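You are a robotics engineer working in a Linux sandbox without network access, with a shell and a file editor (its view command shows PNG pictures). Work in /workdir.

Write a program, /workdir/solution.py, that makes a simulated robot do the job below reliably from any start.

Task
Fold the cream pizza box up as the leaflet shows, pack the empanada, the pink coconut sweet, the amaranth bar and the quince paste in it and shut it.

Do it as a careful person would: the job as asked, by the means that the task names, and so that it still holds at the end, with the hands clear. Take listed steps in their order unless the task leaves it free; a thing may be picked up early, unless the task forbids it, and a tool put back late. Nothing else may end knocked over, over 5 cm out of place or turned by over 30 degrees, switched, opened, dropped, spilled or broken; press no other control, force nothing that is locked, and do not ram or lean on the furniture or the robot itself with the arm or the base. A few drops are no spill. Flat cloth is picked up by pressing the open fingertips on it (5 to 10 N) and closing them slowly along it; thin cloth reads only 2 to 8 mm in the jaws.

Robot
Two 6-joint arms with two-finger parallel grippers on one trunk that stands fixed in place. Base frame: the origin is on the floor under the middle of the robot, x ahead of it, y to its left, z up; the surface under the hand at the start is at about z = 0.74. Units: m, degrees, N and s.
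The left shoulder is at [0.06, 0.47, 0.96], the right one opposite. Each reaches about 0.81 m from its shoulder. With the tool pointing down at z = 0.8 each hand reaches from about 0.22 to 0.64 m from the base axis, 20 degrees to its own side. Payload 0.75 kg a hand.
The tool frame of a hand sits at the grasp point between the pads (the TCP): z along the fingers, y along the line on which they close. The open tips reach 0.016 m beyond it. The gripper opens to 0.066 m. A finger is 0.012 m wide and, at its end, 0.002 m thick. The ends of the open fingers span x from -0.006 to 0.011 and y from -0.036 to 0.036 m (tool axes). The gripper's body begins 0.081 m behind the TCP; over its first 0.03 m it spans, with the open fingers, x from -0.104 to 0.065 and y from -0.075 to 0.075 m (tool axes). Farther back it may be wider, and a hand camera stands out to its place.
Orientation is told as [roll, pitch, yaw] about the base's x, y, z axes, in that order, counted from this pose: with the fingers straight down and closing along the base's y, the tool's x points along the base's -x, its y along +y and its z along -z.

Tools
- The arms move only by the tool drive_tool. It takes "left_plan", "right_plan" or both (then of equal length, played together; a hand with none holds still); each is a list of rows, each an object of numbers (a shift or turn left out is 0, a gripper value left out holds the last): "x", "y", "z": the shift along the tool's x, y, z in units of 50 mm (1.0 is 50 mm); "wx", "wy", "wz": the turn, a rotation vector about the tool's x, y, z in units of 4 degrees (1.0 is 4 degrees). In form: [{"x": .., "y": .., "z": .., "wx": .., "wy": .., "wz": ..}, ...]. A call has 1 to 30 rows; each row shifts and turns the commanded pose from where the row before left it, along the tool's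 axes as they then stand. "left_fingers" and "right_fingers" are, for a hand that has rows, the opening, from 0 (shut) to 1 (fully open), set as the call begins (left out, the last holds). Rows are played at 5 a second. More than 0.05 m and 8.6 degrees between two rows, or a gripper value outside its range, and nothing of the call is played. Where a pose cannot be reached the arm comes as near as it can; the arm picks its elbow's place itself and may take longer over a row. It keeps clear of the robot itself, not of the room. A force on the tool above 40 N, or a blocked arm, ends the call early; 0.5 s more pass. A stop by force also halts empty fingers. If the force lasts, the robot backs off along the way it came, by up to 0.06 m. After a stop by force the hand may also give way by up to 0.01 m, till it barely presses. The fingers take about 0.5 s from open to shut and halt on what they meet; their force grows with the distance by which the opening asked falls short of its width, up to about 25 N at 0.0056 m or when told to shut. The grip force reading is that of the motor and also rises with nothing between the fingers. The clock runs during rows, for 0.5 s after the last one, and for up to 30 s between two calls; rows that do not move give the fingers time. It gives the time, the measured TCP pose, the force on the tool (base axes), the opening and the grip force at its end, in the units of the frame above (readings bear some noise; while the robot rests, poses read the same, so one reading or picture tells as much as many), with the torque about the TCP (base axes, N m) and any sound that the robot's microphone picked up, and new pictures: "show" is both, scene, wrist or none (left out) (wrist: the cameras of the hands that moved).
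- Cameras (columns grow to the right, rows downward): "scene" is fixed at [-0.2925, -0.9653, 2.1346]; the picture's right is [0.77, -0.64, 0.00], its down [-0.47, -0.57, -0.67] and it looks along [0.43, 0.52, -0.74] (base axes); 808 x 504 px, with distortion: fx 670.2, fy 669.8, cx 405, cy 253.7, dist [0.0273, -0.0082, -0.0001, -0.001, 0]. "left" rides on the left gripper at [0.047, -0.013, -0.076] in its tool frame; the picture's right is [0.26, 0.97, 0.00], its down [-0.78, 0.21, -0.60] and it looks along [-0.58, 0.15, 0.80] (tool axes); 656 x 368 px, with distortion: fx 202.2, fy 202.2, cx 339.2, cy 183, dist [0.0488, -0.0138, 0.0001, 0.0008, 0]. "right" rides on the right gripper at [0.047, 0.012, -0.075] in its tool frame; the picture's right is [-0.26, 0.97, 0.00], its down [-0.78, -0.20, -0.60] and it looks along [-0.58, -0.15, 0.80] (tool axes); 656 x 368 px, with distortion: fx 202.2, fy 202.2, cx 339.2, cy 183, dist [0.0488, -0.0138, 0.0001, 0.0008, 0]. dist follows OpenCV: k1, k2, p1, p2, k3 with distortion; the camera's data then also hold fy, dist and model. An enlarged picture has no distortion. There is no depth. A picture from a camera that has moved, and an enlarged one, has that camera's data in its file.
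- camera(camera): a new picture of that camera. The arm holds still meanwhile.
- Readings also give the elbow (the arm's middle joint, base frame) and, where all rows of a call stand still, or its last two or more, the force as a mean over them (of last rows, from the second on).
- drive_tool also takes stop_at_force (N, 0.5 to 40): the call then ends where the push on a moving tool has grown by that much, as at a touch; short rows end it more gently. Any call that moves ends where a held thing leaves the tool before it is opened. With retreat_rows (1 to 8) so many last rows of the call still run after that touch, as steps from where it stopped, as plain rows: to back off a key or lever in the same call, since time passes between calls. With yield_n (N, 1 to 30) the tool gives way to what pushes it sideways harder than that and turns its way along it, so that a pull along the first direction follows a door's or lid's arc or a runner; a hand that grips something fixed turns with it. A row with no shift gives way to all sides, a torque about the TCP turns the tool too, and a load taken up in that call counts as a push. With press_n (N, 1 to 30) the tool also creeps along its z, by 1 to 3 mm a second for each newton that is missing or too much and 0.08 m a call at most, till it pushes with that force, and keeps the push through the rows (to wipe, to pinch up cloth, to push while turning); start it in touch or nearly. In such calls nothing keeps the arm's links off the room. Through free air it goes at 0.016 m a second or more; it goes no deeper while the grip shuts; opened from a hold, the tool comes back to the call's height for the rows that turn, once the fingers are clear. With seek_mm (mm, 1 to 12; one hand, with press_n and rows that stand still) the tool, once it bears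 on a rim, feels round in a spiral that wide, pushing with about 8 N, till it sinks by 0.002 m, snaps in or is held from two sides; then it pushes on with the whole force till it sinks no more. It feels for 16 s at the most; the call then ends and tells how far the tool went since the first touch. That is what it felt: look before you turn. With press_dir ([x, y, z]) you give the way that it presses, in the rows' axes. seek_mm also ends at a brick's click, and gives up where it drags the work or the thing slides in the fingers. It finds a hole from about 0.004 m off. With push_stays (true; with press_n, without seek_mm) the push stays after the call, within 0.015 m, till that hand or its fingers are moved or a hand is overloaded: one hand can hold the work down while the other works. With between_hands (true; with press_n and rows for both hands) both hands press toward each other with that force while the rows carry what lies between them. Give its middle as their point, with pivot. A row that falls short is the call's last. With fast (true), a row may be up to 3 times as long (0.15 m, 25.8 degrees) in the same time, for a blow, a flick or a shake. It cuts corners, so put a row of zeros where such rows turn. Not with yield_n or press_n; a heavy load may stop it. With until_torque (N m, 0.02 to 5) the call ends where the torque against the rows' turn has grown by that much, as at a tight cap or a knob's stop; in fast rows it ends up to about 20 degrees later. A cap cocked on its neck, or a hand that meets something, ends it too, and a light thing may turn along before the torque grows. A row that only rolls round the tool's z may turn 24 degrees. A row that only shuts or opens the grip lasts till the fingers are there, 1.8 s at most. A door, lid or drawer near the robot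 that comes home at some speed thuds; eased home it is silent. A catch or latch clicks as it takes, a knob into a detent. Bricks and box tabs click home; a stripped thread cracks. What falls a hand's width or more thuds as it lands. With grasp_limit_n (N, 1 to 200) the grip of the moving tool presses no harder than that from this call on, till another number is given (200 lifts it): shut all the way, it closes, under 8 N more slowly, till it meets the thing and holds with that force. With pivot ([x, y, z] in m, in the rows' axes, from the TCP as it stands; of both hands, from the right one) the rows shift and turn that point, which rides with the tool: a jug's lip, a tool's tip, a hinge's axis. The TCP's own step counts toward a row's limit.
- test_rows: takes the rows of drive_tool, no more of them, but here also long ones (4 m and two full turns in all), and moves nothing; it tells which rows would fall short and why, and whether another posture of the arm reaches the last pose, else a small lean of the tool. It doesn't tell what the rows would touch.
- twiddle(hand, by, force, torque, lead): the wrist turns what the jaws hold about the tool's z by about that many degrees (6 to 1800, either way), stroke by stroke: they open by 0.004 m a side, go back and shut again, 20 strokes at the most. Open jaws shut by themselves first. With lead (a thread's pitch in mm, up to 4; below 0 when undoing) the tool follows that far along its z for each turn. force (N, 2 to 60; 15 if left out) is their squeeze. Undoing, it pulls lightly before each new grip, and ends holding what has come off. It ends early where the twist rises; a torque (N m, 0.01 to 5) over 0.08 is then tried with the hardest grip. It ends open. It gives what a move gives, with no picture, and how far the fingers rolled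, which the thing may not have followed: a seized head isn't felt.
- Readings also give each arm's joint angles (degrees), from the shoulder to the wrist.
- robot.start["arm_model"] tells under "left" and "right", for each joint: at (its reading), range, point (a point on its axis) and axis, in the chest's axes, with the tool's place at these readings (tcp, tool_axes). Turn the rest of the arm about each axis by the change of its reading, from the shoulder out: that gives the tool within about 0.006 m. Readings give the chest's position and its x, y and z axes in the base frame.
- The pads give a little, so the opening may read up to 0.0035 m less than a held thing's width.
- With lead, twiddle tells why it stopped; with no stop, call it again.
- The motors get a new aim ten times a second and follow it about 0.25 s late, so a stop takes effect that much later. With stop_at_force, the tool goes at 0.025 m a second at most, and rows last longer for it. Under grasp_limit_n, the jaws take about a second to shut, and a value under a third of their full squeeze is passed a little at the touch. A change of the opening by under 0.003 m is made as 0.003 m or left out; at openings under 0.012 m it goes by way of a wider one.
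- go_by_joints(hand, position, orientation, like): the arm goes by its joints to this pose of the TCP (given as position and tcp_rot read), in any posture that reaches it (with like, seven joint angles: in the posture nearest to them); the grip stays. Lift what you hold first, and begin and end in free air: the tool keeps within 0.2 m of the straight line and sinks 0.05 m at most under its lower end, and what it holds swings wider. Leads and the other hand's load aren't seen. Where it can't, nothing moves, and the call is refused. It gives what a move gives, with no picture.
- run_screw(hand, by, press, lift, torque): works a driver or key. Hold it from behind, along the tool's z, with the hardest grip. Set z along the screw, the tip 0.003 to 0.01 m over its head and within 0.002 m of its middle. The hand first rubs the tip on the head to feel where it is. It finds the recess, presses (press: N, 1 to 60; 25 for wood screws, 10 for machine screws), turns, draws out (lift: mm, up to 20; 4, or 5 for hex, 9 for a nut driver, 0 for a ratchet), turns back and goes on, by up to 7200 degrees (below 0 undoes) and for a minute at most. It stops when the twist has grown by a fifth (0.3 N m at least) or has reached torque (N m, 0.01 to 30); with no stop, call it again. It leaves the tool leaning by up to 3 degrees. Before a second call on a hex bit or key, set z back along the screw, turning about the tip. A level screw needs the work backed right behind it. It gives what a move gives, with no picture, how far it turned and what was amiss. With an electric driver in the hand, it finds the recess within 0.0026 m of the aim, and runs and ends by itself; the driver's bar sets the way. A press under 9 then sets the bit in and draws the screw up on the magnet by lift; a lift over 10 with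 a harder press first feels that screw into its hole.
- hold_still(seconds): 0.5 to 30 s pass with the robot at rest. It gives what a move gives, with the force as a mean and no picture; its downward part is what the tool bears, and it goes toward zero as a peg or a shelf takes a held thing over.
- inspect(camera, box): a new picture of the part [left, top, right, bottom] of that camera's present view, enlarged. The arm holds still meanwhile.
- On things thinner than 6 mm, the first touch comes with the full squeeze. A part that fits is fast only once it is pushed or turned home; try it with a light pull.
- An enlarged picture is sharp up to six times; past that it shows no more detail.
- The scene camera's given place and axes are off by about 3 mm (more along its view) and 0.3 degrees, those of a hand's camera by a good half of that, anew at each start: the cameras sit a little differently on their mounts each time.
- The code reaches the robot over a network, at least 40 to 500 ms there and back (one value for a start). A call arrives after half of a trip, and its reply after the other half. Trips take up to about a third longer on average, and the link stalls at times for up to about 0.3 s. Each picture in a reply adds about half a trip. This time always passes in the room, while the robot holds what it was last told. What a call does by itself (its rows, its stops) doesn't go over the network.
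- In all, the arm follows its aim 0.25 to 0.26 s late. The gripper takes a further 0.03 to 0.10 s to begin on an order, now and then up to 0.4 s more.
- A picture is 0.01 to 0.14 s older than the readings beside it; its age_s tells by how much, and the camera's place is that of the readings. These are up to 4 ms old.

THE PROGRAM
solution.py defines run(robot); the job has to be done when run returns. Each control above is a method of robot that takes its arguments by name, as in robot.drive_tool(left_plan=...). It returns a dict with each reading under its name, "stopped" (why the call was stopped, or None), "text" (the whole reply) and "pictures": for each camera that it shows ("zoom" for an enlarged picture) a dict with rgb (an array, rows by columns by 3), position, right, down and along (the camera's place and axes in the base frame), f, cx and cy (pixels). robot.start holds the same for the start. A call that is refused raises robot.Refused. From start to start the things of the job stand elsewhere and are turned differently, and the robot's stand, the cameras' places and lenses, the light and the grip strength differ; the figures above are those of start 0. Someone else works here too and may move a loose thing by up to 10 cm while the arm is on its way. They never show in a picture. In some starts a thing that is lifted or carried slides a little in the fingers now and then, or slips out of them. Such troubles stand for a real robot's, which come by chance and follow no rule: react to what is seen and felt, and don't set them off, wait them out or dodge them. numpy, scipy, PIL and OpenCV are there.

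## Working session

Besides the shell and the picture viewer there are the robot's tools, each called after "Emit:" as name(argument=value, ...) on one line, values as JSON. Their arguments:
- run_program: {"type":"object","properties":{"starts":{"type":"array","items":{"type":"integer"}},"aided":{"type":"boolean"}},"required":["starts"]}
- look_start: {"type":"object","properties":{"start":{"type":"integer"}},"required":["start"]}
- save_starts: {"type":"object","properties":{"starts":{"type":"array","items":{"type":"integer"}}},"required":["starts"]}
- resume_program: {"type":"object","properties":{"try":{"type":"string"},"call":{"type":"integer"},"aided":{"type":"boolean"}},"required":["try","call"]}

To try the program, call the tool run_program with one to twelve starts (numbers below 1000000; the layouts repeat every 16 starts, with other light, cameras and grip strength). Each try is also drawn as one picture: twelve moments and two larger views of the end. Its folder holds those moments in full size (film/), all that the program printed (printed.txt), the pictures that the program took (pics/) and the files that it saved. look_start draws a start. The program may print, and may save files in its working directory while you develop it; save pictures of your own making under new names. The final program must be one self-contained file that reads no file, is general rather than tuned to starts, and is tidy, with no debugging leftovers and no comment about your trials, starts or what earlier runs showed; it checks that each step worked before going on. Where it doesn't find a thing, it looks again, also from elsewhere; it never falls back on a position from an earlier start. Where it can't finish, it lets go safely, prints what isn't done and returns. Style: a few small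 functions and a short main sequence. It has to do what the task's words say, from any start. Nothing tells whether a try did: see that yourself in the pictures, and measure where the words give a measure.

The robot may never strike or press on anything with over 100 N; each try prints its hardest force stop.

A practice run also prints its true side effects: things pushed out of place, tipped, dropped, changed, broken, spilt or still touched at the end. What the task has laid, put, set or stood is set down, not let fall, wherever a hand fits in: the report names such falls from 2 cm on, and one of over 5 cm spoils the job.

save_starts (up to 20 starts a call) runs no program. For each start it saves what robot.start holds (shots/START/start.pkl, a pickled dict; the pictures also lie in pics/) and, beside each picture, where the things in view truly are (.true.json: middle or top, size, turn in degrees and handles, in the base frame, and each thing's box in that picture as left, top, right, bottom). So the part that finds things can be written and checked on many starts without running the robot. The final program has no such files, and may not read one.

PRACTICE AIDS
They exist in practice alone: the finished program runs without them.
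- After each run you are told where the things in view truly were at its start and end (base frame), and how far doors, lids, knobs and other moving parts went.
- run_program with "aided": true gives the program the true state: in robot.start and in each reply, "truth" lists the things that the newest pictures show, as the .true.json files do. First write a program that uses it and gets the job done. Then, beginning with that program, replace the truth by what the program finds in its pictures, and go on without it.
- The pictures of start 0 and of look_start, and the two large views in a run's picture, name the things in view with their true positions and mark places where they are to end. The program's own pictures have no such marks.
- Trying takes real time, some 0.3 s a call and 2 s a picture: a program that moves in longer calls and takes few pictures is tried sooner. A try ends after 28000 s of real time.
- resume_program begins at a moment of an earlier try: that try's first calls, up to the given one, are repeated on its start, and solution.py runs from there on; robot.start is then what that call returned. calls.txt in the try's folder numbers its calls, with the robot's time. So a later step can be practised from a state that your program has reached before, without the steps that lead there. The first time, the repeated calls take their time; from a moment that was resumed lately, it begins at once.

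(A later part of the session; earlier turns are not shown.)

Emit:
run_program(starts=[258,260,265,263,269,63,91,145], aided=true)

```text
start 258: the program ran to its end; ended at 395 s after 256 calls; force stops 0; side effects: none; picture: runs/107_start258/film.png
truly, at the start (base frame, m): cream pizza box middle [0.419, 0.199, 0.741], turned -2.0 degrees; empanada middle [0.506, -0.229, 0.759], turned 39.0 degrees; cream pizza box inside top [0.419, 0.2, 0.743], turned -2.0 degrees; pink coconut sweet middle [0.566, -0.292, 0.759], turned -51.0 degrees; amaranth bar middle [0.486, -0.357, 0.758], turned 35.0 degrees; quince paste middle [0.428, -0.296, 0.758], turned 43.0 degrees; cream pizza box left front ear middle [0.309, 0.09, 0.741], turned to -0.0 degrees (shut 90.0, open 0.0); cream pizza box wall top middle [0.414, 0.06, 0.741], turned to -0.0 degrees (shut 90.0, open 0.0); cream pizza box inner wall middle [0.413, 0.032, 0.741], turned to 0.0 degrees (shut 90.0, open 0.0); cream pizza box front wall middle [0.415, 0.088, 0.741], turned to -0.0 degrees (shut 90.0, open 0.0); cream pizza box left side middle [0.313, 0.203, 0.741], turned to 0.0 degrees (shut 90.0, open 0.0); sweets board middle [0.497, -0.294, 0.744], turned -51.0 degrees; cream pizza box right front ear middle [0.521, 0.083, 0.741], turned to -0.0 degrees (shut 90.0, open 0.0); cream pizza box right side middle [0.525, 0.195, 0.741], turned to 0.0 degrees (shut 90.0, open 0.0); cream pizza box left back ear middle [0.317, 0.313, 0.741], turned to 0.0 degrees (shut 90.0, open 0.0); cream pizza box back wall middle [0.423, 0.31, 0.741], turned to -0.0 degrees (shut 90.0, open 0.0)
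truly, at the end (base frame, m): cream pizza box middle [0.4, -0.034, 0.742], turned 0.0 degrees; empanada middle [0.516, -0.245, 0.759], turned 35.0 degrees; cream pizza box inside top [0.4, -0.033, 0.743], turned 0.0 degrees; pink coconut sweet middle [0.571, -0.311, 0.759], turned -55.0 degrees; amaranth bar middle [0.487, -0.37, 0.758], turned 30.0 degrees; quince paste middle [0.434, -0.305, 0.758], turned 38.0 degrees; cream pizza box lid middle [0.4, 0.183, 0.741], turned to 0.0 degrees (shut 90.0, open 0.0); cream pizza box lid flap middle [0.399, 0.284, 0.745], turned to 11.2 degrees (shut 90.0, open 0.0); cream pizza box left lid wing middle [0.304, 0.186, 0.745], turned to 11.0 degrees (shut 90.0, open 0.0); cream pizza box right lid wing middle [0.495, 0.186, 0.745], turned to 11.8 degrees (shut 90.0, open 0.0); cream pizza box back wall middle [0.4, 0.077, 0.742], turned to -0.0 degrees (shut 90.0, open 0.0); cream pizza box left back ear middle [0.294, 0.076, 0.746], turned to 0.0 degrees (shut 90.0, open 0.0); cream pizza box right back ear middle [0.505, 0.077, 0.746], turned to 0.0 degrees (shut 90.0, open 0.0); cream pizza box inner wall middle [0.401, -0.201, 0.742], turned to 0.0 degrees (shut 90.0, open 0.0); cream pizza box left side middle [0.295, -0.035, 0.746], turned to 10.3 degrees (shut 90.0, open 0.0); cream pizza box left front ear middle [0.295, -0.147, 0.746], turned to -0.0 degrees (shut 90.0, open 0.0)
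truly, parts that move: cream pizza box left front ear turns from 90 (shut) to 0 (open) degrees: -0 at the start, -0 to -0 on the way, -0 at the end; cream pizza box wall top turns from 90 (shut) to 0 (open) degrees: -0 at the start, -0 to -0 on the way, 0 at the end; cream pizza box inner wall turns from 90 (shut) to 0 (open) degrees: 0 at the start, 0 to 0 on the way, 0 at the end; cream pizza box front wall turns from 90 (shut) to 0 (open) degrees: -0 at the start, -0 to 0.1 on the way, 0.1 at the end; cream pizza box left side turns from 90 (shut) to 0 (open) degrees: 0 at the start, 0 to 32.4 on the way, 10.3 at the end; cream pizza box right front ear turns from 90 (shut) to 0 (open) degrees: -0 at the start, -0 to -0 on the way, 0 at the end; cream pizza box right side turns from 90 (shut) to 0 (open) degrees: 0 at the start, 0 to 32.6 on the way, 10.8 at the end; cream pizza box left back ear turns from 90 (shut) to 0 (open) degrees: 0 at the start, 0 to 0 on the way, 0 at the end

start 260: the program ran to its end; ended at 456 s after 243 calls; force stops 0; side effects: none; picture: runs/107_start260/film.png
truly, at the start (base frame, m): cream pizza box middle [0.463, 0.035, 0.741], turned 4.0 degrees; empanada middle [0.485, -0.31, 0.759], turned -37.0 degrees; cream pizza box inside top [0.463, 0.037, 0.743], turned 4.0 degrees; pink coconut sweet middle [0.439, -0.384, 0.759], turned -127.0 degrees; amaranth bar middle [0.357, -0.323, 0.758], turned -41.0 degrees; quince paste middle [0.401, -0.251, 0.758], turned -33.0 degrees; cream pizza box left side middle [0.357, 0.027, 0.741], turned to 0.0 degrees (shut 90.0, open 0.0); cream pizza box left front ear middle [0.365, -0.085, 0.741], turned to -0.0 degrees (shut 90.0, open 0.0); cream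 pizza box left back ear middle [0.349, 0.138, 0.741], turned to 0.0 degrees (shut 90.0, open 0.0); cream pizza box front wall middle [0.471, -0.076, 0.741], turned to -0.0 degrees (shut 90.0, open 0.0); cream pizza box wall top middle [0.473, -0.104, 0.741], turned to -0.0 degrees (shut 90.0, open 0.0); cream pizza box back wall middle [0.455, 0.146, 0.741], turned to -0.0 degrees (shut 90.0, open 0.0); cream pizza box inner wall middle [0.475, -0.131, 0.741], turned to 0.0 degrees (shut 90.0, open 0.0); cream pizza box right side middle [0.569, 0.043, 0.741], turned to 0.0 degrees (shut 90.0, open 0.0); sweets board middle [0.42, -0.317, 0.744], turned -127.0 degrees; cream pizza box right front ear middle [0.577, -0.07, 0.741], turned to -0.0 degrees (shut 90.0, open 0.0)
truly, at the end (base frame, m): cream pizza box middle [0.389, -0.045, 0.742], turned -2.0 degrees; empanada middle [0.483, -0.332, 0.759], turned -24.0 degrees; cream pizza box inside top [0.389, -0.043, 0.743], turned -2.0 degrees; pink coconut sweet middle [0.454, -0.413, 0.759], turned -115.0 degrees; amaranth bar middle [0.36, -0.37, 0.758], turned -29.0 degrees; quince paste middle [0.389, -0.291, 0.758], turned -21.0 degrees; cream pizza box lid middle [0.398, 0.172, 0.741], turned to 0.0 degrees (shut 90.0, open 0.0); cream pizza box lid flap middle [0.402, 0.273, 0.745], turned to 11.4 degrees (shut 90.0, open 0.0); cream pizza box left lid wing middle [0.302, 0.179, 0.745], turned to 11.0 degrees (shut 90.0, open 0.0); cream pizza box right lid wing middle [0.493, 0.171, 0.745], turned to 12.1 degrees (shut 90.0, open 0.0); cream pizza box back wall middle [0.393, 0.066, 0.742], turned to -0.1 degrees (shut 90.0, open 0.0); cream pizza box left back ear middle [0.288, 0.07, 0.746], turned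 to 0.1 degrees (shut 90.0, open 0.0); cream pizza box right back ear middle [0.499, 0.061, 0.747], turned to 0.3 degrees (shut 90.0, open 0.0); cream pizza box inner wall middle [0.382, -0.211, 0.742], turned to -0.0 degrees (shut 90.0, open 0.0); cream pizza box left side middle [0.283, -0.041, 0.746], turned to 10.8 degrees (shut 90.0, open 0.0); cream pizza box right side middle [0.494, -0.049, 0.746], turned to 11.6 degrees (shut 90.0, open 0.0)
truly, parts that move: cream pizza box left side turns from 90 (shut) to 0 (open) degrees: 0 at the start, 0 to 33.1 on the way, 10.8 at the end; cream pizza box left front ear turns from 90 (shut) to 0 (open) degrees: -0 at the start, -0 to -0 on the way, 0 at the end; cream pizza box left back ear turns from 90 (shut) to 0 (open) degrees: 0 at the start, 0 to 0.1 on the way, 0.1 at the end; cream pizza box front wall turns from 90 (shut) to 0 (open) degrees: -0 at the start, -0 to 0.1 on the way, 0.1 at the end; cream pizza box wall top turns from 90 (shut) to 0 (open) degrees: -0 at the start, -0.1 to -0 on the way, -0.1 at the end; cream pizza box back wall turns from 90 (shut) to 0 (open) degrees: -0 at the start, -0.1 to 0.1 on the way, -0.1 at the end; cream pizza box inner wall turns from 90 (shut) to 0 (open) degrees: 0 at the start, 0 to 0 on the way, -0 at the end; cream pizza box right side turns from 90 (shut) to 0 (open) degrees: 0 at the start, -0.1 to 33.4 on the way, 11.6 at the end

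start 265: the program ran to its end; ended at 450 s after 243 calls; force stops 0; side effects: sweet board was pushed out of place; picture: runs/107_start265/film.png
truly, at the start (base frame, m): cream pizza box middle [0.399, 0.026, 0.741], turned -8.0 degrees; empanada middle [0.413, -0.248, 0.759], turned 102.0 degrees; cream pizza box inside top [0.399, 0.028, 0.743], turned -8.0 degrees; pink coconut sweet middle [0.496, -0.224, 0.759], turned 12.0 degrees; amaranth bar middle [0.517, -0.325, 0.758], turned 98.0 degrees; quince paste middle [0.436, -0.348, 0.758], turned 106.0 degrees; cream pizza box left side middle [0.294, 0.042, 0.741], turned to 0.0 degrees (shut 90.0, open 0.0); cream pizza box back wall middle [0.415, 0.136, 0.741], turned to -0.0 degrees (shut 90.0, open 0.0); cream pizza box left back ear middle [0.31, 0.151, 0.741], turned to 0.0 degrees (shut 90.0, open 0.0); sweets board middle [0.466, -0.286, 0.744], turned 12.0 degrees; cream pizza box front wall middle [0.383, -0.084, 0.741], turned to -0.0 degrees (shut 90.0, open 0.0); cream pizza box left front ear middle [0.278, -0.07, 0.741], turned to -0.0 degrees (shut 90.0, open 0.0); cream pizza box right side middle [0.504, 0.011, 0.741], turned to 0.0 degrees (shut 90.0, open 0.0); cream pizza box wall top middle [0.379, -0.112, 0.741], turned to -0.0 degrees (shut 90.0, open 0.0); cream pizza box right back ear middle [0.52, 0.12, 0.741], turned to 0.0 degrees (shut 90.0, open 0.0); cream pizza box inner wall middle [0.375, -0.139, 0.741], turned to 0.0 degrees (shut 90.0, open 0.0)
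truly, at the end (base frame, m): cream pizza box middle [0.396, -0.05, 0.742], turned 0.0 degrees; empanada middle [0.416, -0.301, 0.759], turned 99.0 degrees; cream pizza box inside top [0.396, -0.048, 0.743], turned 0.0 degrees; pink coconut sweet middle [0.5, -0.28, 0.759], turned 9.0 degrees; amaranth bar middle [0.517, -0.382, 0.758], turned 95.0 degrees; cream pizza box lid middle [0.395, 0.168, 0.741], turned to 0.0 degrees (shut 90.0, open 0.0); cream pizza box lid flap middle [0.395, 0.268, 0.746], turned to 12.3 degrees (shut 90.0, open 0.0); cream pizza box left lid wing middle [0.3, 0.17, 0.745], turned to 12.0 degrees (shut 90.0, open 0.0); cream pizza box right lid wing middle [0.491, 0.171, 0.743], turned to 5.2 degrees (shut 90.0, open 0.0); cream pizza box back wall middle [0.396, 0.062, 0.742], turned to -0.0 degrees (shut 90.0, open 0.0); cream pizza box left back ear middle [0.29, 0.061, 0.744], turned to 0.0 degrees (shut 90.0, open 0.0); cream pizza box right back ear middle [0.502, 0.061, 0.743], turned to 0.0 degrees (shut 90.0, open 0.0); cream pizza box left side middle [0.29, -0.05, 0.744], turned to 6.5 degrees (shut 90.0, open 0.0); cream pizza box left front ear middle [0.291, -0.163, 0.744], turned to 0.0 degrees (shut 90.0, open 0.0); cream pizza box inner wall middle [0.397, -0.216, 0.742], turned to -0.0 degrees (shut 90.0, open 0.0); cream pizza box right side middle [0.502, -0.049, 0.743], turned to 4.3 degrees (shut 90.0, open 0.0)
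truly, parts that move: cream pizza box left side turns from 90 (shut) to 0 (open) degrees: 0 at the start, 0 to 21.8 on the way, 6.5 at the end; cream pizza box back wall turns from 90 (shut) to 0 (open) degrees: -0 at the start, -0.1 to -0 on the way, -0 at the end; cream pizza box left back ear turns from 90 (shut) to 0 (open) degrees: 0 at the start, 0 to 0 on the way, 0 at the end; cream pizza box front wall turns from 90 (shut) to 0 (open) degrees: -0 at the start, -0 to 0.2 on the way, 0 at the end; cream pizza box left front ear turns from 90 (shut) to 0 (open) degrees: -0 at the start, -0 to -0 on the way, 0 at the end; cream pizza box right side turns from 90 (shut) to 0 (open) degrees: 0 at the start, 0 to 10.8 on the way, 4.3 at the end; cream pizza box wall top turns from 90 (shut) to 0 (open) degrees: -0 at the start, -0 to -0 on the way, -0 at the end; cream pizza box right back ear turns from 90 (shut) to 0 (open) degrees: 0 at the start, 0 to 0 on the way, 0 at the end

start 263: the program ran to its end; ended at 383 s after 228 calls; force stops 0; side effects: sweet board was pushed out of place; picture: runs/107_start263/film.png
truly, at the start (base frame, m): cream pizza box middle [0.465, 0.104, 0.741], turned 1.0 degrees; empanada middle [0.337, -0.304, 0.759], turned -177.0 degrees; cream pizza box inside top [0.465, 0.106, 0.743], turned 1.0 degrees; pink coconut sweet middle [0.326, -0.218, 0.759], turned 93.0 degrees; amaranth bar middle [0.429, -0.213, 0.758], turned 179.0 degrees; quince paste middle [0.44, -0.296, 0.758], turned -173.0 degrees; cream pizza box left front ear middle [0.362, -0.011, 0.741], turned to -0.0 degrees (shut 90.0, open 0.0); cream pizza box left side middle [0.359, 0.102, 0.741], turned to 0.0 degrees (shut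 90.0, open 0.0); cream pizza box front wall middle [0.468, -0.007, 0.741], turned to -0.0 degrees (shut 90.0, open 0.0); cream pizza box wall top middle [0.469, -0.035, 0.741], turned to -0.0 degrees (shut 90.0, open 0.0); cream pizza box inner wall middle [0.469, -0.062, 0.741], turned to 0.0 degrees (shut 90.0, open 0.0); cream pizza box left back ear middle [0.356, 0.212, 0.741], turned to 0.0 degrees (shut 90.0, open 0.0); cream pizza box right front ear middle [0.574, -0.005, 0.741], turned to -0.0 degrees (shut 90.0, open 0.0); sweets board middle [0.383, -0.257, 0.744], turned 93.0 degrees; cream pizza box back wall middle [0.462, 0.216, 0.741], turned to -0.0 degrees (shut 90.0, open 0.0); cream pizza box right side middle [0.571, 0.107, 0.741], turned to 0.0 degrees (shut 90.0, open 0.0)
truly, at the end (base frame, m): cream pizza box middle [0.394, -0.044, 0.742], turned 1.0 degrees; empanada middle [0.326, -0.366, 0.759], turned -180.0 degrees; cream pizza box inside top [0.394, -0.042, 0.743], turned 1.0 degrees; pink coconut sweet middle [0.318, -0.28, 0.759], turned 90.0 degrees; amaranth bar middle [0.42, -0.279, 0.758], turned 177.0 degrees; quince paste middle [0.428, -0.362, 0.758], turned -175.0 degrees; cream pizza box lid middle [0.391, 0.173, 0.741], turned to 0.0 degrees (shut 90.0, open 0.0); cream pizza box lid flap middle [0.39, 0.274, 0.746], turned to 12.1 degrees (shut 90.0, open 0.0); cream pizza box left lid wing middle [0.296, 0.175, 0.746], turned to 12.2 degrees (shut 90.0, open 0.0); cream pizza box right lid wing middle [0.487, 0.178, 0.745], turned to 11.7 degrees (shut 90.0, open 0.0); cream pizza box back wall middle [0.393, 0.067, 0.742], turned to -0.0 degrees (shut 90.0, open 0.0); cream pizza box left back ear middle [0.287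, 0.065, 0.747], turned to 0.0 degrees (shut 90.0, open 0.0); cream pizza box right back ear middle [0.498, 0.068, 0.746], turned to 0.0 degrees (shut 90.0, open 0.0); sweets board middle [0.373, -0.323, 0.744], turned 91.0 degrees; cream pizza box left front ear middle [0.29, -0.158, 0.747], turned to 0.0 degrees (shut 90.0, open 0.0); cream pizza box left side middle [0.288, -0.045, 0.747], turned to 12.0 degrees (shut 90.0, open 0.0)
truly, parts that move: cream pizza box left front ear turns from 90 (shut) to 0 (open) degrees: -0 at the start, -0 to -0 on the way, 0 at the end; cream pizza box left side turns from 90 (shut) to 0 (open) degrees: 0 at the start, 0 to 35.2 on the way, 12 at the end; cream pizza box front wall turns from 90 (shut) to 0 (open) degrees: -0 at the start, -0 to 0.1 on the way, 0 at the end; cream pizza box wall top turns from 90 (shut) to 0 (open) degrees: -0 at the start, -0 to 0.1 on the way, 0.1 at the end; cream pizza box inner wall turns from 90 (shut) to 0 (open) degrees: 0 at the start, 0 to 0.1 on the way, -0 at the end; cream pizza box left back ear turns from 90 (shut) to 0 (open) degrees: 0 at the start, 0 to 0 on the way, 0 at the end; cream pizza box right front ear turns from 90 (shut) to 0 (open) degrees: -0 at the start, -0 to -0 on the way, 0 at the end; cream pizza box back wall turns from 90 (shut) to 0 (open) degrees: -0 at the start, -0.1 to -0 on the way, -0 at the end

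start 269: the program ran to its end; ended at 474 s after 265 calls; force stops 0; side effects: none; picture: runs/107_start269/film.png
truly, at the start (base frame, m): cream pizza box middle [0.435, 0.091, 0.741], turned 31.0 degrees; empanada middle [0.476, -0.284, 0.759], turned 117.0 degrees; cream pizza box inside top [0.434, 0.093, 0.743], turned 31.0 degrees; pink coconut sweet middle [0.549, -0.238, 0.759], turned 27.0 degrees; amaranth bar middle [0.597, -0.33, 0.758], turned 113.0 degrees; quince paste middle [0.525, -0.374, 0.758], turned 121.0 degrees; cream pizza box left side middle [0.344, 0.037, 0.741], turned to 0.0 degrees (shut 90.0, open 0.0); cream pizza box left front ear middle [0.402, -0.06, 0.741], turned to -0.0 degrees (shut 90.0, open 0.0); cream pizza box left back ear middle [0.287, 0.132, 0.741], turned to 0.0 degrees (shut 90.0, open 0.0); cream pizza box front wall middle [0.492, -0.004, 0.741], turned to -0.0 degrees (shut 90.0, open 0.0); cream pizza box back wall middle [0.378, 0.187, 0.741], turned to -0.0 degrees (shut 90.0, open 0.0); cream pizza box wall top middle [0.506, -0.028, 0.741], turned to -0.0 degrees (shut 90.0, open 0.0); sweets board middle [0.537, -0.306, 0.744], turned 27.0 degrees; cream pizza box inner wall middle [0.52, -0.052, 0.741], turned to 0.0 degrees (shut 90.0, open 0.0); cream pizza box right side middle [0.526, 0.146, 0.741], turned to -0.0 degrees (shut 90.0, open 0.0); cream pizza box right front ear middle [0.584, 0.049, 0.741], turned to -0.0 degrees (shut 90.0, open 0.0)
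truly, at the end (base frame, m): cream pizza box middle [0.388, -0.047, 0.742], turned 2.0 degrees; empanada middle [0.475, -0.291, 0.759], turned 119.0 degrees; cream pizza box inside top [0.388, -0.045, 0.743], turned 2.0 degrees; pink coconut sweet middle [0.548, -0.243, 0.759], turned 29.0 degrees; amaranth bar middle [0.597, -0.333, 0.758], turned 115.0 degrees; quince paste middle [0.527, -0.38, 0.758], turned 123.0 degrees; cream pizza box lid middle [0.381, 0.17, 0.741], turned to 0.0 degrees (shut 90.0, open 0.0); cream pizza box lid flap middle [0.378, 0.271, 0.746], turned to 12.9 degrees (shut 90.0, open 0.0); cream pizza box left lid wing middle [0.285, 0.171, 0.745], turned to 12.0 degrees (shut 90.0, open 0.0); cream pizza box right lid wing middle [0.477, 0.176, 0.745], turned to 11.3 degrees (shut 90.0, open 0.0); cream pizza box back wall middle [0.384, 0.064, 0.742], turned to -0.0 degrees (shut 90.0, open 0.0); cream pizza box left back ear middle [0.279, 0.061, 0.747], turned to 0.0 degrees (shut 90.0, open 0.0); cream pizza box right back ear middle [0.49, 0.067, 0.746], turned to 0.0 degrees (shut 90.0, open 0.0); cream pizza box left side middle [0.282, -0.05, 0.747], turned to 11.8 degrees (shut 90.0, open 0.0); cream pizza box left front ear middle [0.285, -0.163, 0.747], turned to 0.0 degrees (shut 90.0, open 0.0); cream pizza box right side middle [0.493, -0.044, 0.746], turned to 11.5 degrees (shut 90.0, open 0.0)
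truly, parts that move: cream pizza box left side turns from 90 (shut) to 0 (open) degrees: 0 at the start, 0 to 33.7 on the way, 11.8 at the end; cream pizza box left front ear turns from 90 (shut) to 0 (open) degrees: -0 at the start, -0 to -0 on the way, 0 at the end; cream pizza box left back ear turns from 90 (shut) to 0 (open) degrees: 0 at the start, 0 to 0 on the way, 0 at the end; cream pizza box front wall turns from 90 (shut) to 0 (open) degrees: -0 at the start, -0 to 0.1 on the way, 0 at the end; cream pizza box back wall turns from 90 (shut) to 0 (open) degrees: -0 at the start, -0.1 to -0 on the way, -0 at the end; cream pizza box wall top turns from 90 (shut) to 0 (open) degrees: -0 at the start, -0 to -0 on the way, -0 at the end; cream pizza box inner wall turns from 90 (shut) to 0 (open) degrees: 0 at the start, 0 to 0 on the way, -0 at the end; cream pizza box right side turns from 90 (shut) to 0 (open) degrees: -0 at the start, -0 to 34.2 on the way, 11.5 at the end

start 63: the program ran to its end; ended at 548 s after 302 calls; force stops 0; side effects: none; picture: runs/107_start63/film.png
truly, at the start (base frame, m): cream pizza box middle [0.432, 0.029, 0.741], turned 24.0 degrees; empanada middle [0.419, -0.283, 0.759], turned 46.0 degrees; cream pizza box inside top [0.431, 0.03, 0.743], turned 24.0 degrees; pink coconut sweet middle [0.486, -0.339, 0.759], turned -44.0 degrees; amaranth bar middle [0.414, -0.413, 0.758], turned 42.0 degrees; quince paste middle [0.349, -0.359, 0.758], turned 50.0 degrees; cream pizza box left side middle [0.335, -0.015, 0.741], turned to 0.0 degrees (shut 90.0, open 0.0); cream pizza box left back ear middle [0.29, 0.086, 0.741], turned to 0.0 degrees (shut 90.0, open 0.0); cream pizza box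 left front ear middle [0.382, -0.117, 0.741], turned to -0.0 degrees (shut 90.0, open 0.0); cream pizza box back wall middle [0.386, 0.13, 0.741], turned to -0.0 degrees (shut 90.0, open 0.0); cream pizza box front wall middle [0.478, -0.073, 0.741], turned to -0.0 degrees (shut 90.0, open 0.0); cream pizza box wall top middle [0.489, -0.098, 0.741], turned to -0.0 degrees (shut 90.0, open 0.0); sweets board middle [0.418, -0.349, 0.744], turned -44.0 degrees; cream pizza box left lid wing middle [0.253, 0.19, 0.741], turned to 0.0 degrees (shut 90.0, open 0.0); cream pizza box inner wall middle [0.501, -0.123, 0.741], turned to 0.0 degrees (shut 90.0, open 0.0); cream pizza box right side middle [0.528, 0.073, 0.741], turned to -0.0 degrees (shut 90.0, open 0.0)
truly, at the end (base frame, m): cream pizza box middle [0.397, -0.041, 0.742], turned 2.0 degrees; empanada middle [0.419, -0.297, 0.759], turned 45.0 degrees; cream pizza box inside top [0.397, -0.04, 0.743], turned 2.0 degrees; pink coconut sweet middle [0.485, -0.352, 0.759], turned -44.0 degrees; amaranth bar middle [0.413, -0.425, 0.758], turned 41.0 degrees; quince paste middle [0.348, -0.371, 0.758], turned 49.0 degrees; cream pizza box lid middle [0.39, 0.176, 0.741], turned to 0.0 degrees (shut 90.0, open 0.0); cream pizza box lid flap middle [0.387, 0.277, 0.746], turned to 12.1 degrees (shut 90.0, open 0.0); cream pizza box left lid wing middle [0.294, 0.176, 0.745], turned to 10.6 degrees (shut 90.0, open 0.0); cream pizza box right lid wing middle [0.485, 0.182, 0.745], turned to 11.4 degrees (shut 90.0, open 0.0); cream pizza box back wall middle [0.393, 0.07, 0.742], turned to -0.0 degrees (shut 90.0, open 0.0); cream pizza box left back ear middle [0.288, 0.066, 0.745], turned to 0.0 degrees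 (shut 90.0, open 0.0); cream pizza box right back ear middle [0.499, 0.073, 0.745], turned to 0.0 degrees (shut 90.0, open 0.0); cream pizza box left side middle [0.291, -0.045, 0.745], turned to 9.0 degrees (shut 90.0, open 0.0); cream pizza box left front ear middle [0.295, -0.157, 0.745], turned to 0.0 degrees (shut 90.0, open 0.0); cream pizza box inner wall middle [0.403, -0.208, 0.742], turned to -0.0 degrees (shut 90.0, open 0.0)
truly, parts that move: cream pizza box left side turns from 90 (shut) to 0 (open) degrees: 0 at the start, 0 to 29.6 on the way, 9 at the end; cream pizza box left back ear turns from 90 (shut) to 0 (open) degrees: 0 at the start, 0 to 0.1 on the way, 0 at the end; cream pizza box left front ear turns from 90 (shut) to 0 (open) degrees: -0 at the start, -0 to -0 on the way, 0 at the end; cream pizza box back wall turns from 90 (shut) to 0 (open) degrees: -0 at the start, -0.1 to -0 on the way, -0 at the end; cream pizza box front wall turns from 90 (shut) to 0 (open) degrees: -0 at the start, -0 to 0.1 on the way, 0 at the end; cream pizza box wall top turns from 90 (shut) to 0 (open) degrees: -0 at the start, -0 to -0 on the way, 0 at the end; cream pizza box left lid wing turns from 90 (shut) to 0 (open) degrees: 0 at the start, 0 to 32.1 on the way, 10.6 at the end; cream pizza box inner wall turns from 90 (shut) to 0 (open) degrees: 0 at the start, 0 to 0 on the way, -0 at the end

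start 91: the program ran to its end; ended at 550 s after 381 calls; force stops 0; side effects: none; picture: runs/107_start91/film.png
truly, at the start (base frame, m): cream pizza box middle [0.382, 0.055, 0.741], turned 52.0 degrees; empanada middle [0.377, -0.336, 0.759], turned 178.0 degrees; cream pizza box inside top [0.381, 0.056, 0.743], turned 52.0 degrees; pink coconut sweet middle [0.374, -0.249, 0.759], turned 88.0 degrees; amaranth bar middle [0.477, -0.253, 0.758], turned 174.0 degrees; quince paste middle [0.48, -0.337, 0.758], turned -178.0 degrees; cream pizza box left side middle [0.316, -0.028, 0.741], turned to 0.0 degrees (shut 90.0, open 0.0); cream pizza box left back ear middle [0.23, 0.041, 0.741], turned to 0.0 degrees (shut 90.0, open 0.0); cream pizza box left front ear middle [0.405, -0.098, 0.741], turned to -0.0 degrees (shut 90.0, open 0.0); cream pizza box back wall middle [0.295, 0.124, 0.741], turned to -0.0 degrees (shut 90.0, open 0.0); sweets board middle [0.427, -0.293, 0.744], turned 88.0 degrees; cream pizza box front wall middle [0.469, -0.014, 0.741], turned to -0.0 degrees (shut 90.0, open 0.0); cream pizza box left lid wing middle [0.15, 0.117, 0.741], turned to 0.0 degrees (shut 90.0, open 0.0); cream pizza box wall top middle [0.491, -0.031, 0.741], turned to -0.0 degrees (shut 90.0, open 0.0); cream pizza box inner wall middle [0.513, -0.048, 0.741], turned to -0.0 degrees (shut 90.0, open 0.0); cream pizza box lid middle [0.212, 0.19, 0.741], turned to -0.0 degrees (shut 90.0, open 0.0)
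truly, at the end (base frame, m): cream pizza box middle [0.384, -0.051, 0.742], turned 2.0 degrees; empanada middle [0.38, -0.373, 0.759], turned -178.0 degrees; cream pizza box inside top [0.384, -0.049, 0.743], turned 2.0 degrees; pink coconut sweet middle [0.37, -0.287, 0.759], turned 92.0 degrees; amaranth bar middle [0.472, -0.283, 0.758], turned 179.0 degrees; quince paste middle [0.483, -0.366, 0.758], turned -173.0 degrees; cream pizza box lid middle [0.375, 0.166, 0.741], turned to 0.0 degrees (shut 90.0, open 0.0); cream pizza box left lid wing middle [0.28, 0.165, 0.745], turned to 11.1 degrees (shut 90.0, open 0.0); cream pizza box lid flap middle [0.371, 0.267, 0.745], turned to 9.2 degrees (shut 90.0, open 0.0); cream pizza box right lid wing middle [0.471, 0.173, 0.744], turned to 8.7 degrees (shut 90.0, open 0.0); cream pizza box back wall middle [0.38, 0.06, 0.742], turned to -0.0 degrees (shut 90.0, open 0.0); cream pizza box left back ear middle [0.274, 0.055, 0.746], turned to 0.0 degrees (shut 90.0, open 0.0); cream pizza box right back ear middle [0.486, 0.064, 0.743], turned to 0.0 degrees (shut 90.0, open 0.0); cream pizza box left side middle [0.279, -0.055, 0.746], turned to 10.3 degrees (shut 90.0, open 0.0); cream pizza box left front ear middle [0.283, -0.168, 0.746], turned to 0.0 degrees (shut 90.0, open 0.0); cream pizza box inner wall middle [0.391, -0.218, 0.742], turned to -0.0 degrees (shut 90.0, open 0.0)
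truly, parts that move: cream pizza box left side turns from 90 (shut) to 0 (open) degrees: 0 at the start, 0 to 32.3 on the way, 10.3 at the end; cream pizza box left back ear turns from 90 (shut) to 0 (open) degrees: 0 at the start, 0 to 0 on the way, 0 at the end; cream pizza box left front ear turns from 90 (shut) to 0 (open) degrees: -0 at the start, -0 to -0 on the way, 0 at the end; cream pizza box back wall turns from 90 (shut) to 0 (open) degrees: -0 at the start, -0.1 to 0.1 on the way, -0 at the end; cream pizza box front wall turns from 90 (shut) to 0 (open) degrees: -0 at the start, -0 to 0.2 on the way, 0.1 at the end; cream pizza box left lid wing turns from 90 (shut) to 0 (open) degrees: 0 at the start, 0 to 30.8 on the way, 11.1 at the end; cream pizza box wall top turns from 90 (shut) to 0 (open) degrees: -0 at the start, -0.1 to -0 on the way, -0.1 at the end; cream pizza box inner wall turns from 90 (shut) to 0 (open) degrees: -0 at the start, -0 to -0 on the way, -0 at the end

start 145: the program ran to its end; ended at 481 s after 263 calls; force stops 0; side effects: none; picture: runs/107_start145/film.png
truly, at the start (base frame, m): cream pizza box middle [0.428, 0.063, 0.741], turned 1.0 degrees; empanada middle [0.444, -0.359, 0.759], turned -163.0 degrees; cream pizza box inside top [0.428, 0.065, 0.743], turned 1.0 degrees; pink coconut sweet middle [0.413, -0.279, 0.759], turned 107.0 degrees; amaranth bar middle [0.512, -0.249, 0.758], turned -167.0 degrees; quince paste middle [0.542, -0.328, 0.758], turned -159.0 degrees; cream pizza box left front ear middle [0.323, -0.05, 0.741], turned to -0.0 degrees (shut 90.0, open 0.0); cream pizza box left side middle [0.322, 0.062, 0.741], turned to 0.0 degrees (shut 90.0, open 0.0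); cream pizza box front wall middle [0.429, -0.048, 0.741], turned to -0.0 degrees (shut 90.0, open 0.0); cream pizza box wall top middle [0.429, -0.076, 0.741], turned to -0.0 degrees (shut 90.0, open 0.0); sweets board middle [0.478, -0.303, 0.744], turned 107.0 degrees; cream pizza box inner wall middle [0.43, -0.103, 0.741], turned to 0.0 degrees (shut 90.0, open 0.0); cream pizza box left back ear middle [0.321, 0.173, 0.741], turned to 0.0 degrees (shut 90.0, open 0.0); cream pizza box back wall middle [0.427, 0.175, 0.741], turned to -0.0 degrees (shut 90.0, open 0.0); cream pizza box right front ear middle [0.535, -0.048, 0.741], turned to -0.0 degrees (shut 90.0, open 0.0); cream pizza box right side middle [0.534, 0.065, 0.741], turned to 0.0 degrees (shut 90.0, open 0.0)
truly, at the end (base frame, m): cream pizza box middle [0.397, -0.046, 0.742], turned 1.0 degrees; empanada middle [0.446, -0.375, 0.759], turned -166.0 degrees; cream pizza box inside top [0.397, -0.044, 0.743], turned 1.0 degrees; pink coconut sweet middle [0.418, -0.293, 0.759], turned 104.0 degrees; amaranth bar middle [0.517, -0.267, 0.758], turned -169.0 degrees; quince paste middle [0.545, -0.346, 0.758], turned -161.0 degrees; cream pizza box lid middle [0.392, 0.172, 0.741], turned to 0.0 degrees (shut 90.0, open 0.0); cream pizza box lid flap middle [0.389, 0.272, 0.746], turned to 12.7 degrees (shut 90.0, open 0.0); cream pizza box left lid wing middle [0.296, 0.173, 0.745], turned to 11.9 degrees (shut 90.0, open 0.0); cream pizza box right lid wing middle [0.487, 0.177, 0.745], turned to 12.1 degrees (shut 90.0, open 0.0); cream pizza box back wall middle [0.394, 0.066, 0.742], turned to -0.0 degrees (shut 90.0, open 0.0); cream pizza box left back ear middle [0.289, 0.063, 0.746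], turned to 0.0 degrees (shut 90.0, open 0.0); cream pizza box right back ear middle [0.5, 0.068, 0.742], turned to 0.1 degrees (shut 90.0, open 0.0); cream pizza box left side middle [0.291, -0.048, 0.746], turned to 11.0 degrees (shut 90.0, open 0.0); cream pizza box left front ear middle [0.294, -0.161, 0.746], turned to 0.0 degrees (shut 90.0, open 0.0); cream pizza box right side middle [0.503, -0.043, 0.742], turned to 1.7 degrees (shut 90.0, open 0.0)
truly, parts that move: cream pizza box left front ear turns from 90 (shut) to 0 (open) degrees: -0 at the start, -0 to -0 on the way, 0 at the end; cream pizza box left side turns from 90 (shut) to 0 (open) degrees: 0 at the start, 0 to 33.4 on the way, 11 at the end; cream pizza box front wall turns from 90 (shut) to 0 (open) degrees: -0 at the start, -0 to 0.2 on the way, 0 at the end; cream pizza box wall top turns from 90 (shut) to 0 (open) degrees: -0 at the start, -0 to -0 on the way, -0 at the end; cream pizza box inner wall turns from 90 (shut) to 0 (open) degrees: 0 at the start, 0 to 0 on the way, -0 at the end; cream pizza box left back ear turns from 90 (shut) to 0 (open) degrees: 0 at the start, 0 to 0 on the way, 0 at the end; cream pizza box back wall turns from 90 (shut) to 0 (open) degrees: -0 at the start, -0.1 to 0.1 on the way, -0 at the end; cream pizza box right front ear turns from 90 (shut) to 0 (open) degrees: -0 at the start, -0 to 0.1 on the way, 0.1 at the end
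```

```bash
cd /workdir; for d in runs/107*; do echo -n "$d: "; grep -E 'VARIANT|MISHAP|STOP' $d/log.txt | sed -E 's/VARIANT //; s/(right|left) (.)[a-z]*/\1\2/; s/ight|eft//' | cut -c1-60 | tr '\n' ';'; echo " drags $(grep -c 'bring.* l1 ' $d/trace.txt)"; grep -A12 Traceback $d/printed.txt | tail -4; done
```

```text
runs/107_start145: rs 0 0.1;rs 1 0.1;rs 2 1.5;ls 0 11.0;rw 0 12.1;flap 0 12.7;lw 0 11.9; drags 12
runs/107_start258: rs 0 10.8;ls 0 10.3;rw 0 11.8;flap 0 11.2;lw 0 11.0; drags 17
runs/107_start260: rs 0 11.6;ls 0 10.8;rw 0 12.1;flap 0 11.4;lw 0 11.0; drags 15
runs/107_start263: rs 0 11.2;ls 0 12.0;rw 0 11.7;flap 0 12.1;lw 0 12.2; drags 11
runs/107_start265: rs 0 4.3;ls 0 6.5;rw 0 5.2;flap 0 12.3;lw 0 12.0; drags 13
runs/107_start269: rs 0 11.5;ls 0 11.8;rw 0 11.3;flap 0 12.9;lw 0 12.0; drags 21
runs/107_start63: rs 0 0.0;rs 1 7.9;ls 0 9.0;rw 0 11.4;flap 0 12.1;lw 0 10.6; drags 23
runs/107_start91: rs 0 0.1;rs 1 4.3;ls 0 3.8;ls 1 10.3;rw 0 8.7;flap 0 9.2;lw 0 11.1; drags 38
```

```bash
cd /workdir && ls && cat b.sh && wc -l src/*.py && du -sh . && ls runs | tail -20
```

```text
__pycache__
at.sh
b.sh
dev
dry.py
ed.py
ev.py
fv.py
fv2.py
geo.py
lg.sh
lgs.sh
mk.sh
mont.py
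ov.py
pics
rect.py
runs
shots
solution.py
src
start0
tmp
tr.sh
vt.py
xc.sh
#!/bin/bash
# ./b.sh [dev [extra.py]] -> solution.py
cd /workdir/src; F="$(ls [1-8]_*.py)"; [ -n "$1" ] && F="$F dev.py $2"; cat $F > ../solution.py; python3 -m py_compile ../solution.py; date +%T
   102 src/1_base.py
   191 src/2_arm.py
    59 src/3_view.py
   269 src/4_box.py
   154 src/5_look.py
   446 src/6_fold.py
   260 src/7_food.py
   191 src/8_main.py
   159 src/dev.py
    20 src/x_crimp.py
    38 src/x_crowd.py
    22 src/x_drag.py
    27 src/x_hold.py
     6 src/x_iw.py
    13 src/x_lid.py
    11 src/x_seat.py
     1 src/x_stop.py
    33 src/x_var.py
  2002 total
13G	.
100_start262
100_start263
100_start264
100_start265
100_start266
100_start269
101_start258
102_start258
103_start258
104_start258
105_start258
106_start258
107_start145
107_start258
107_start260
107_start263
107_start265
107_start269
107_start63
107_start91
```

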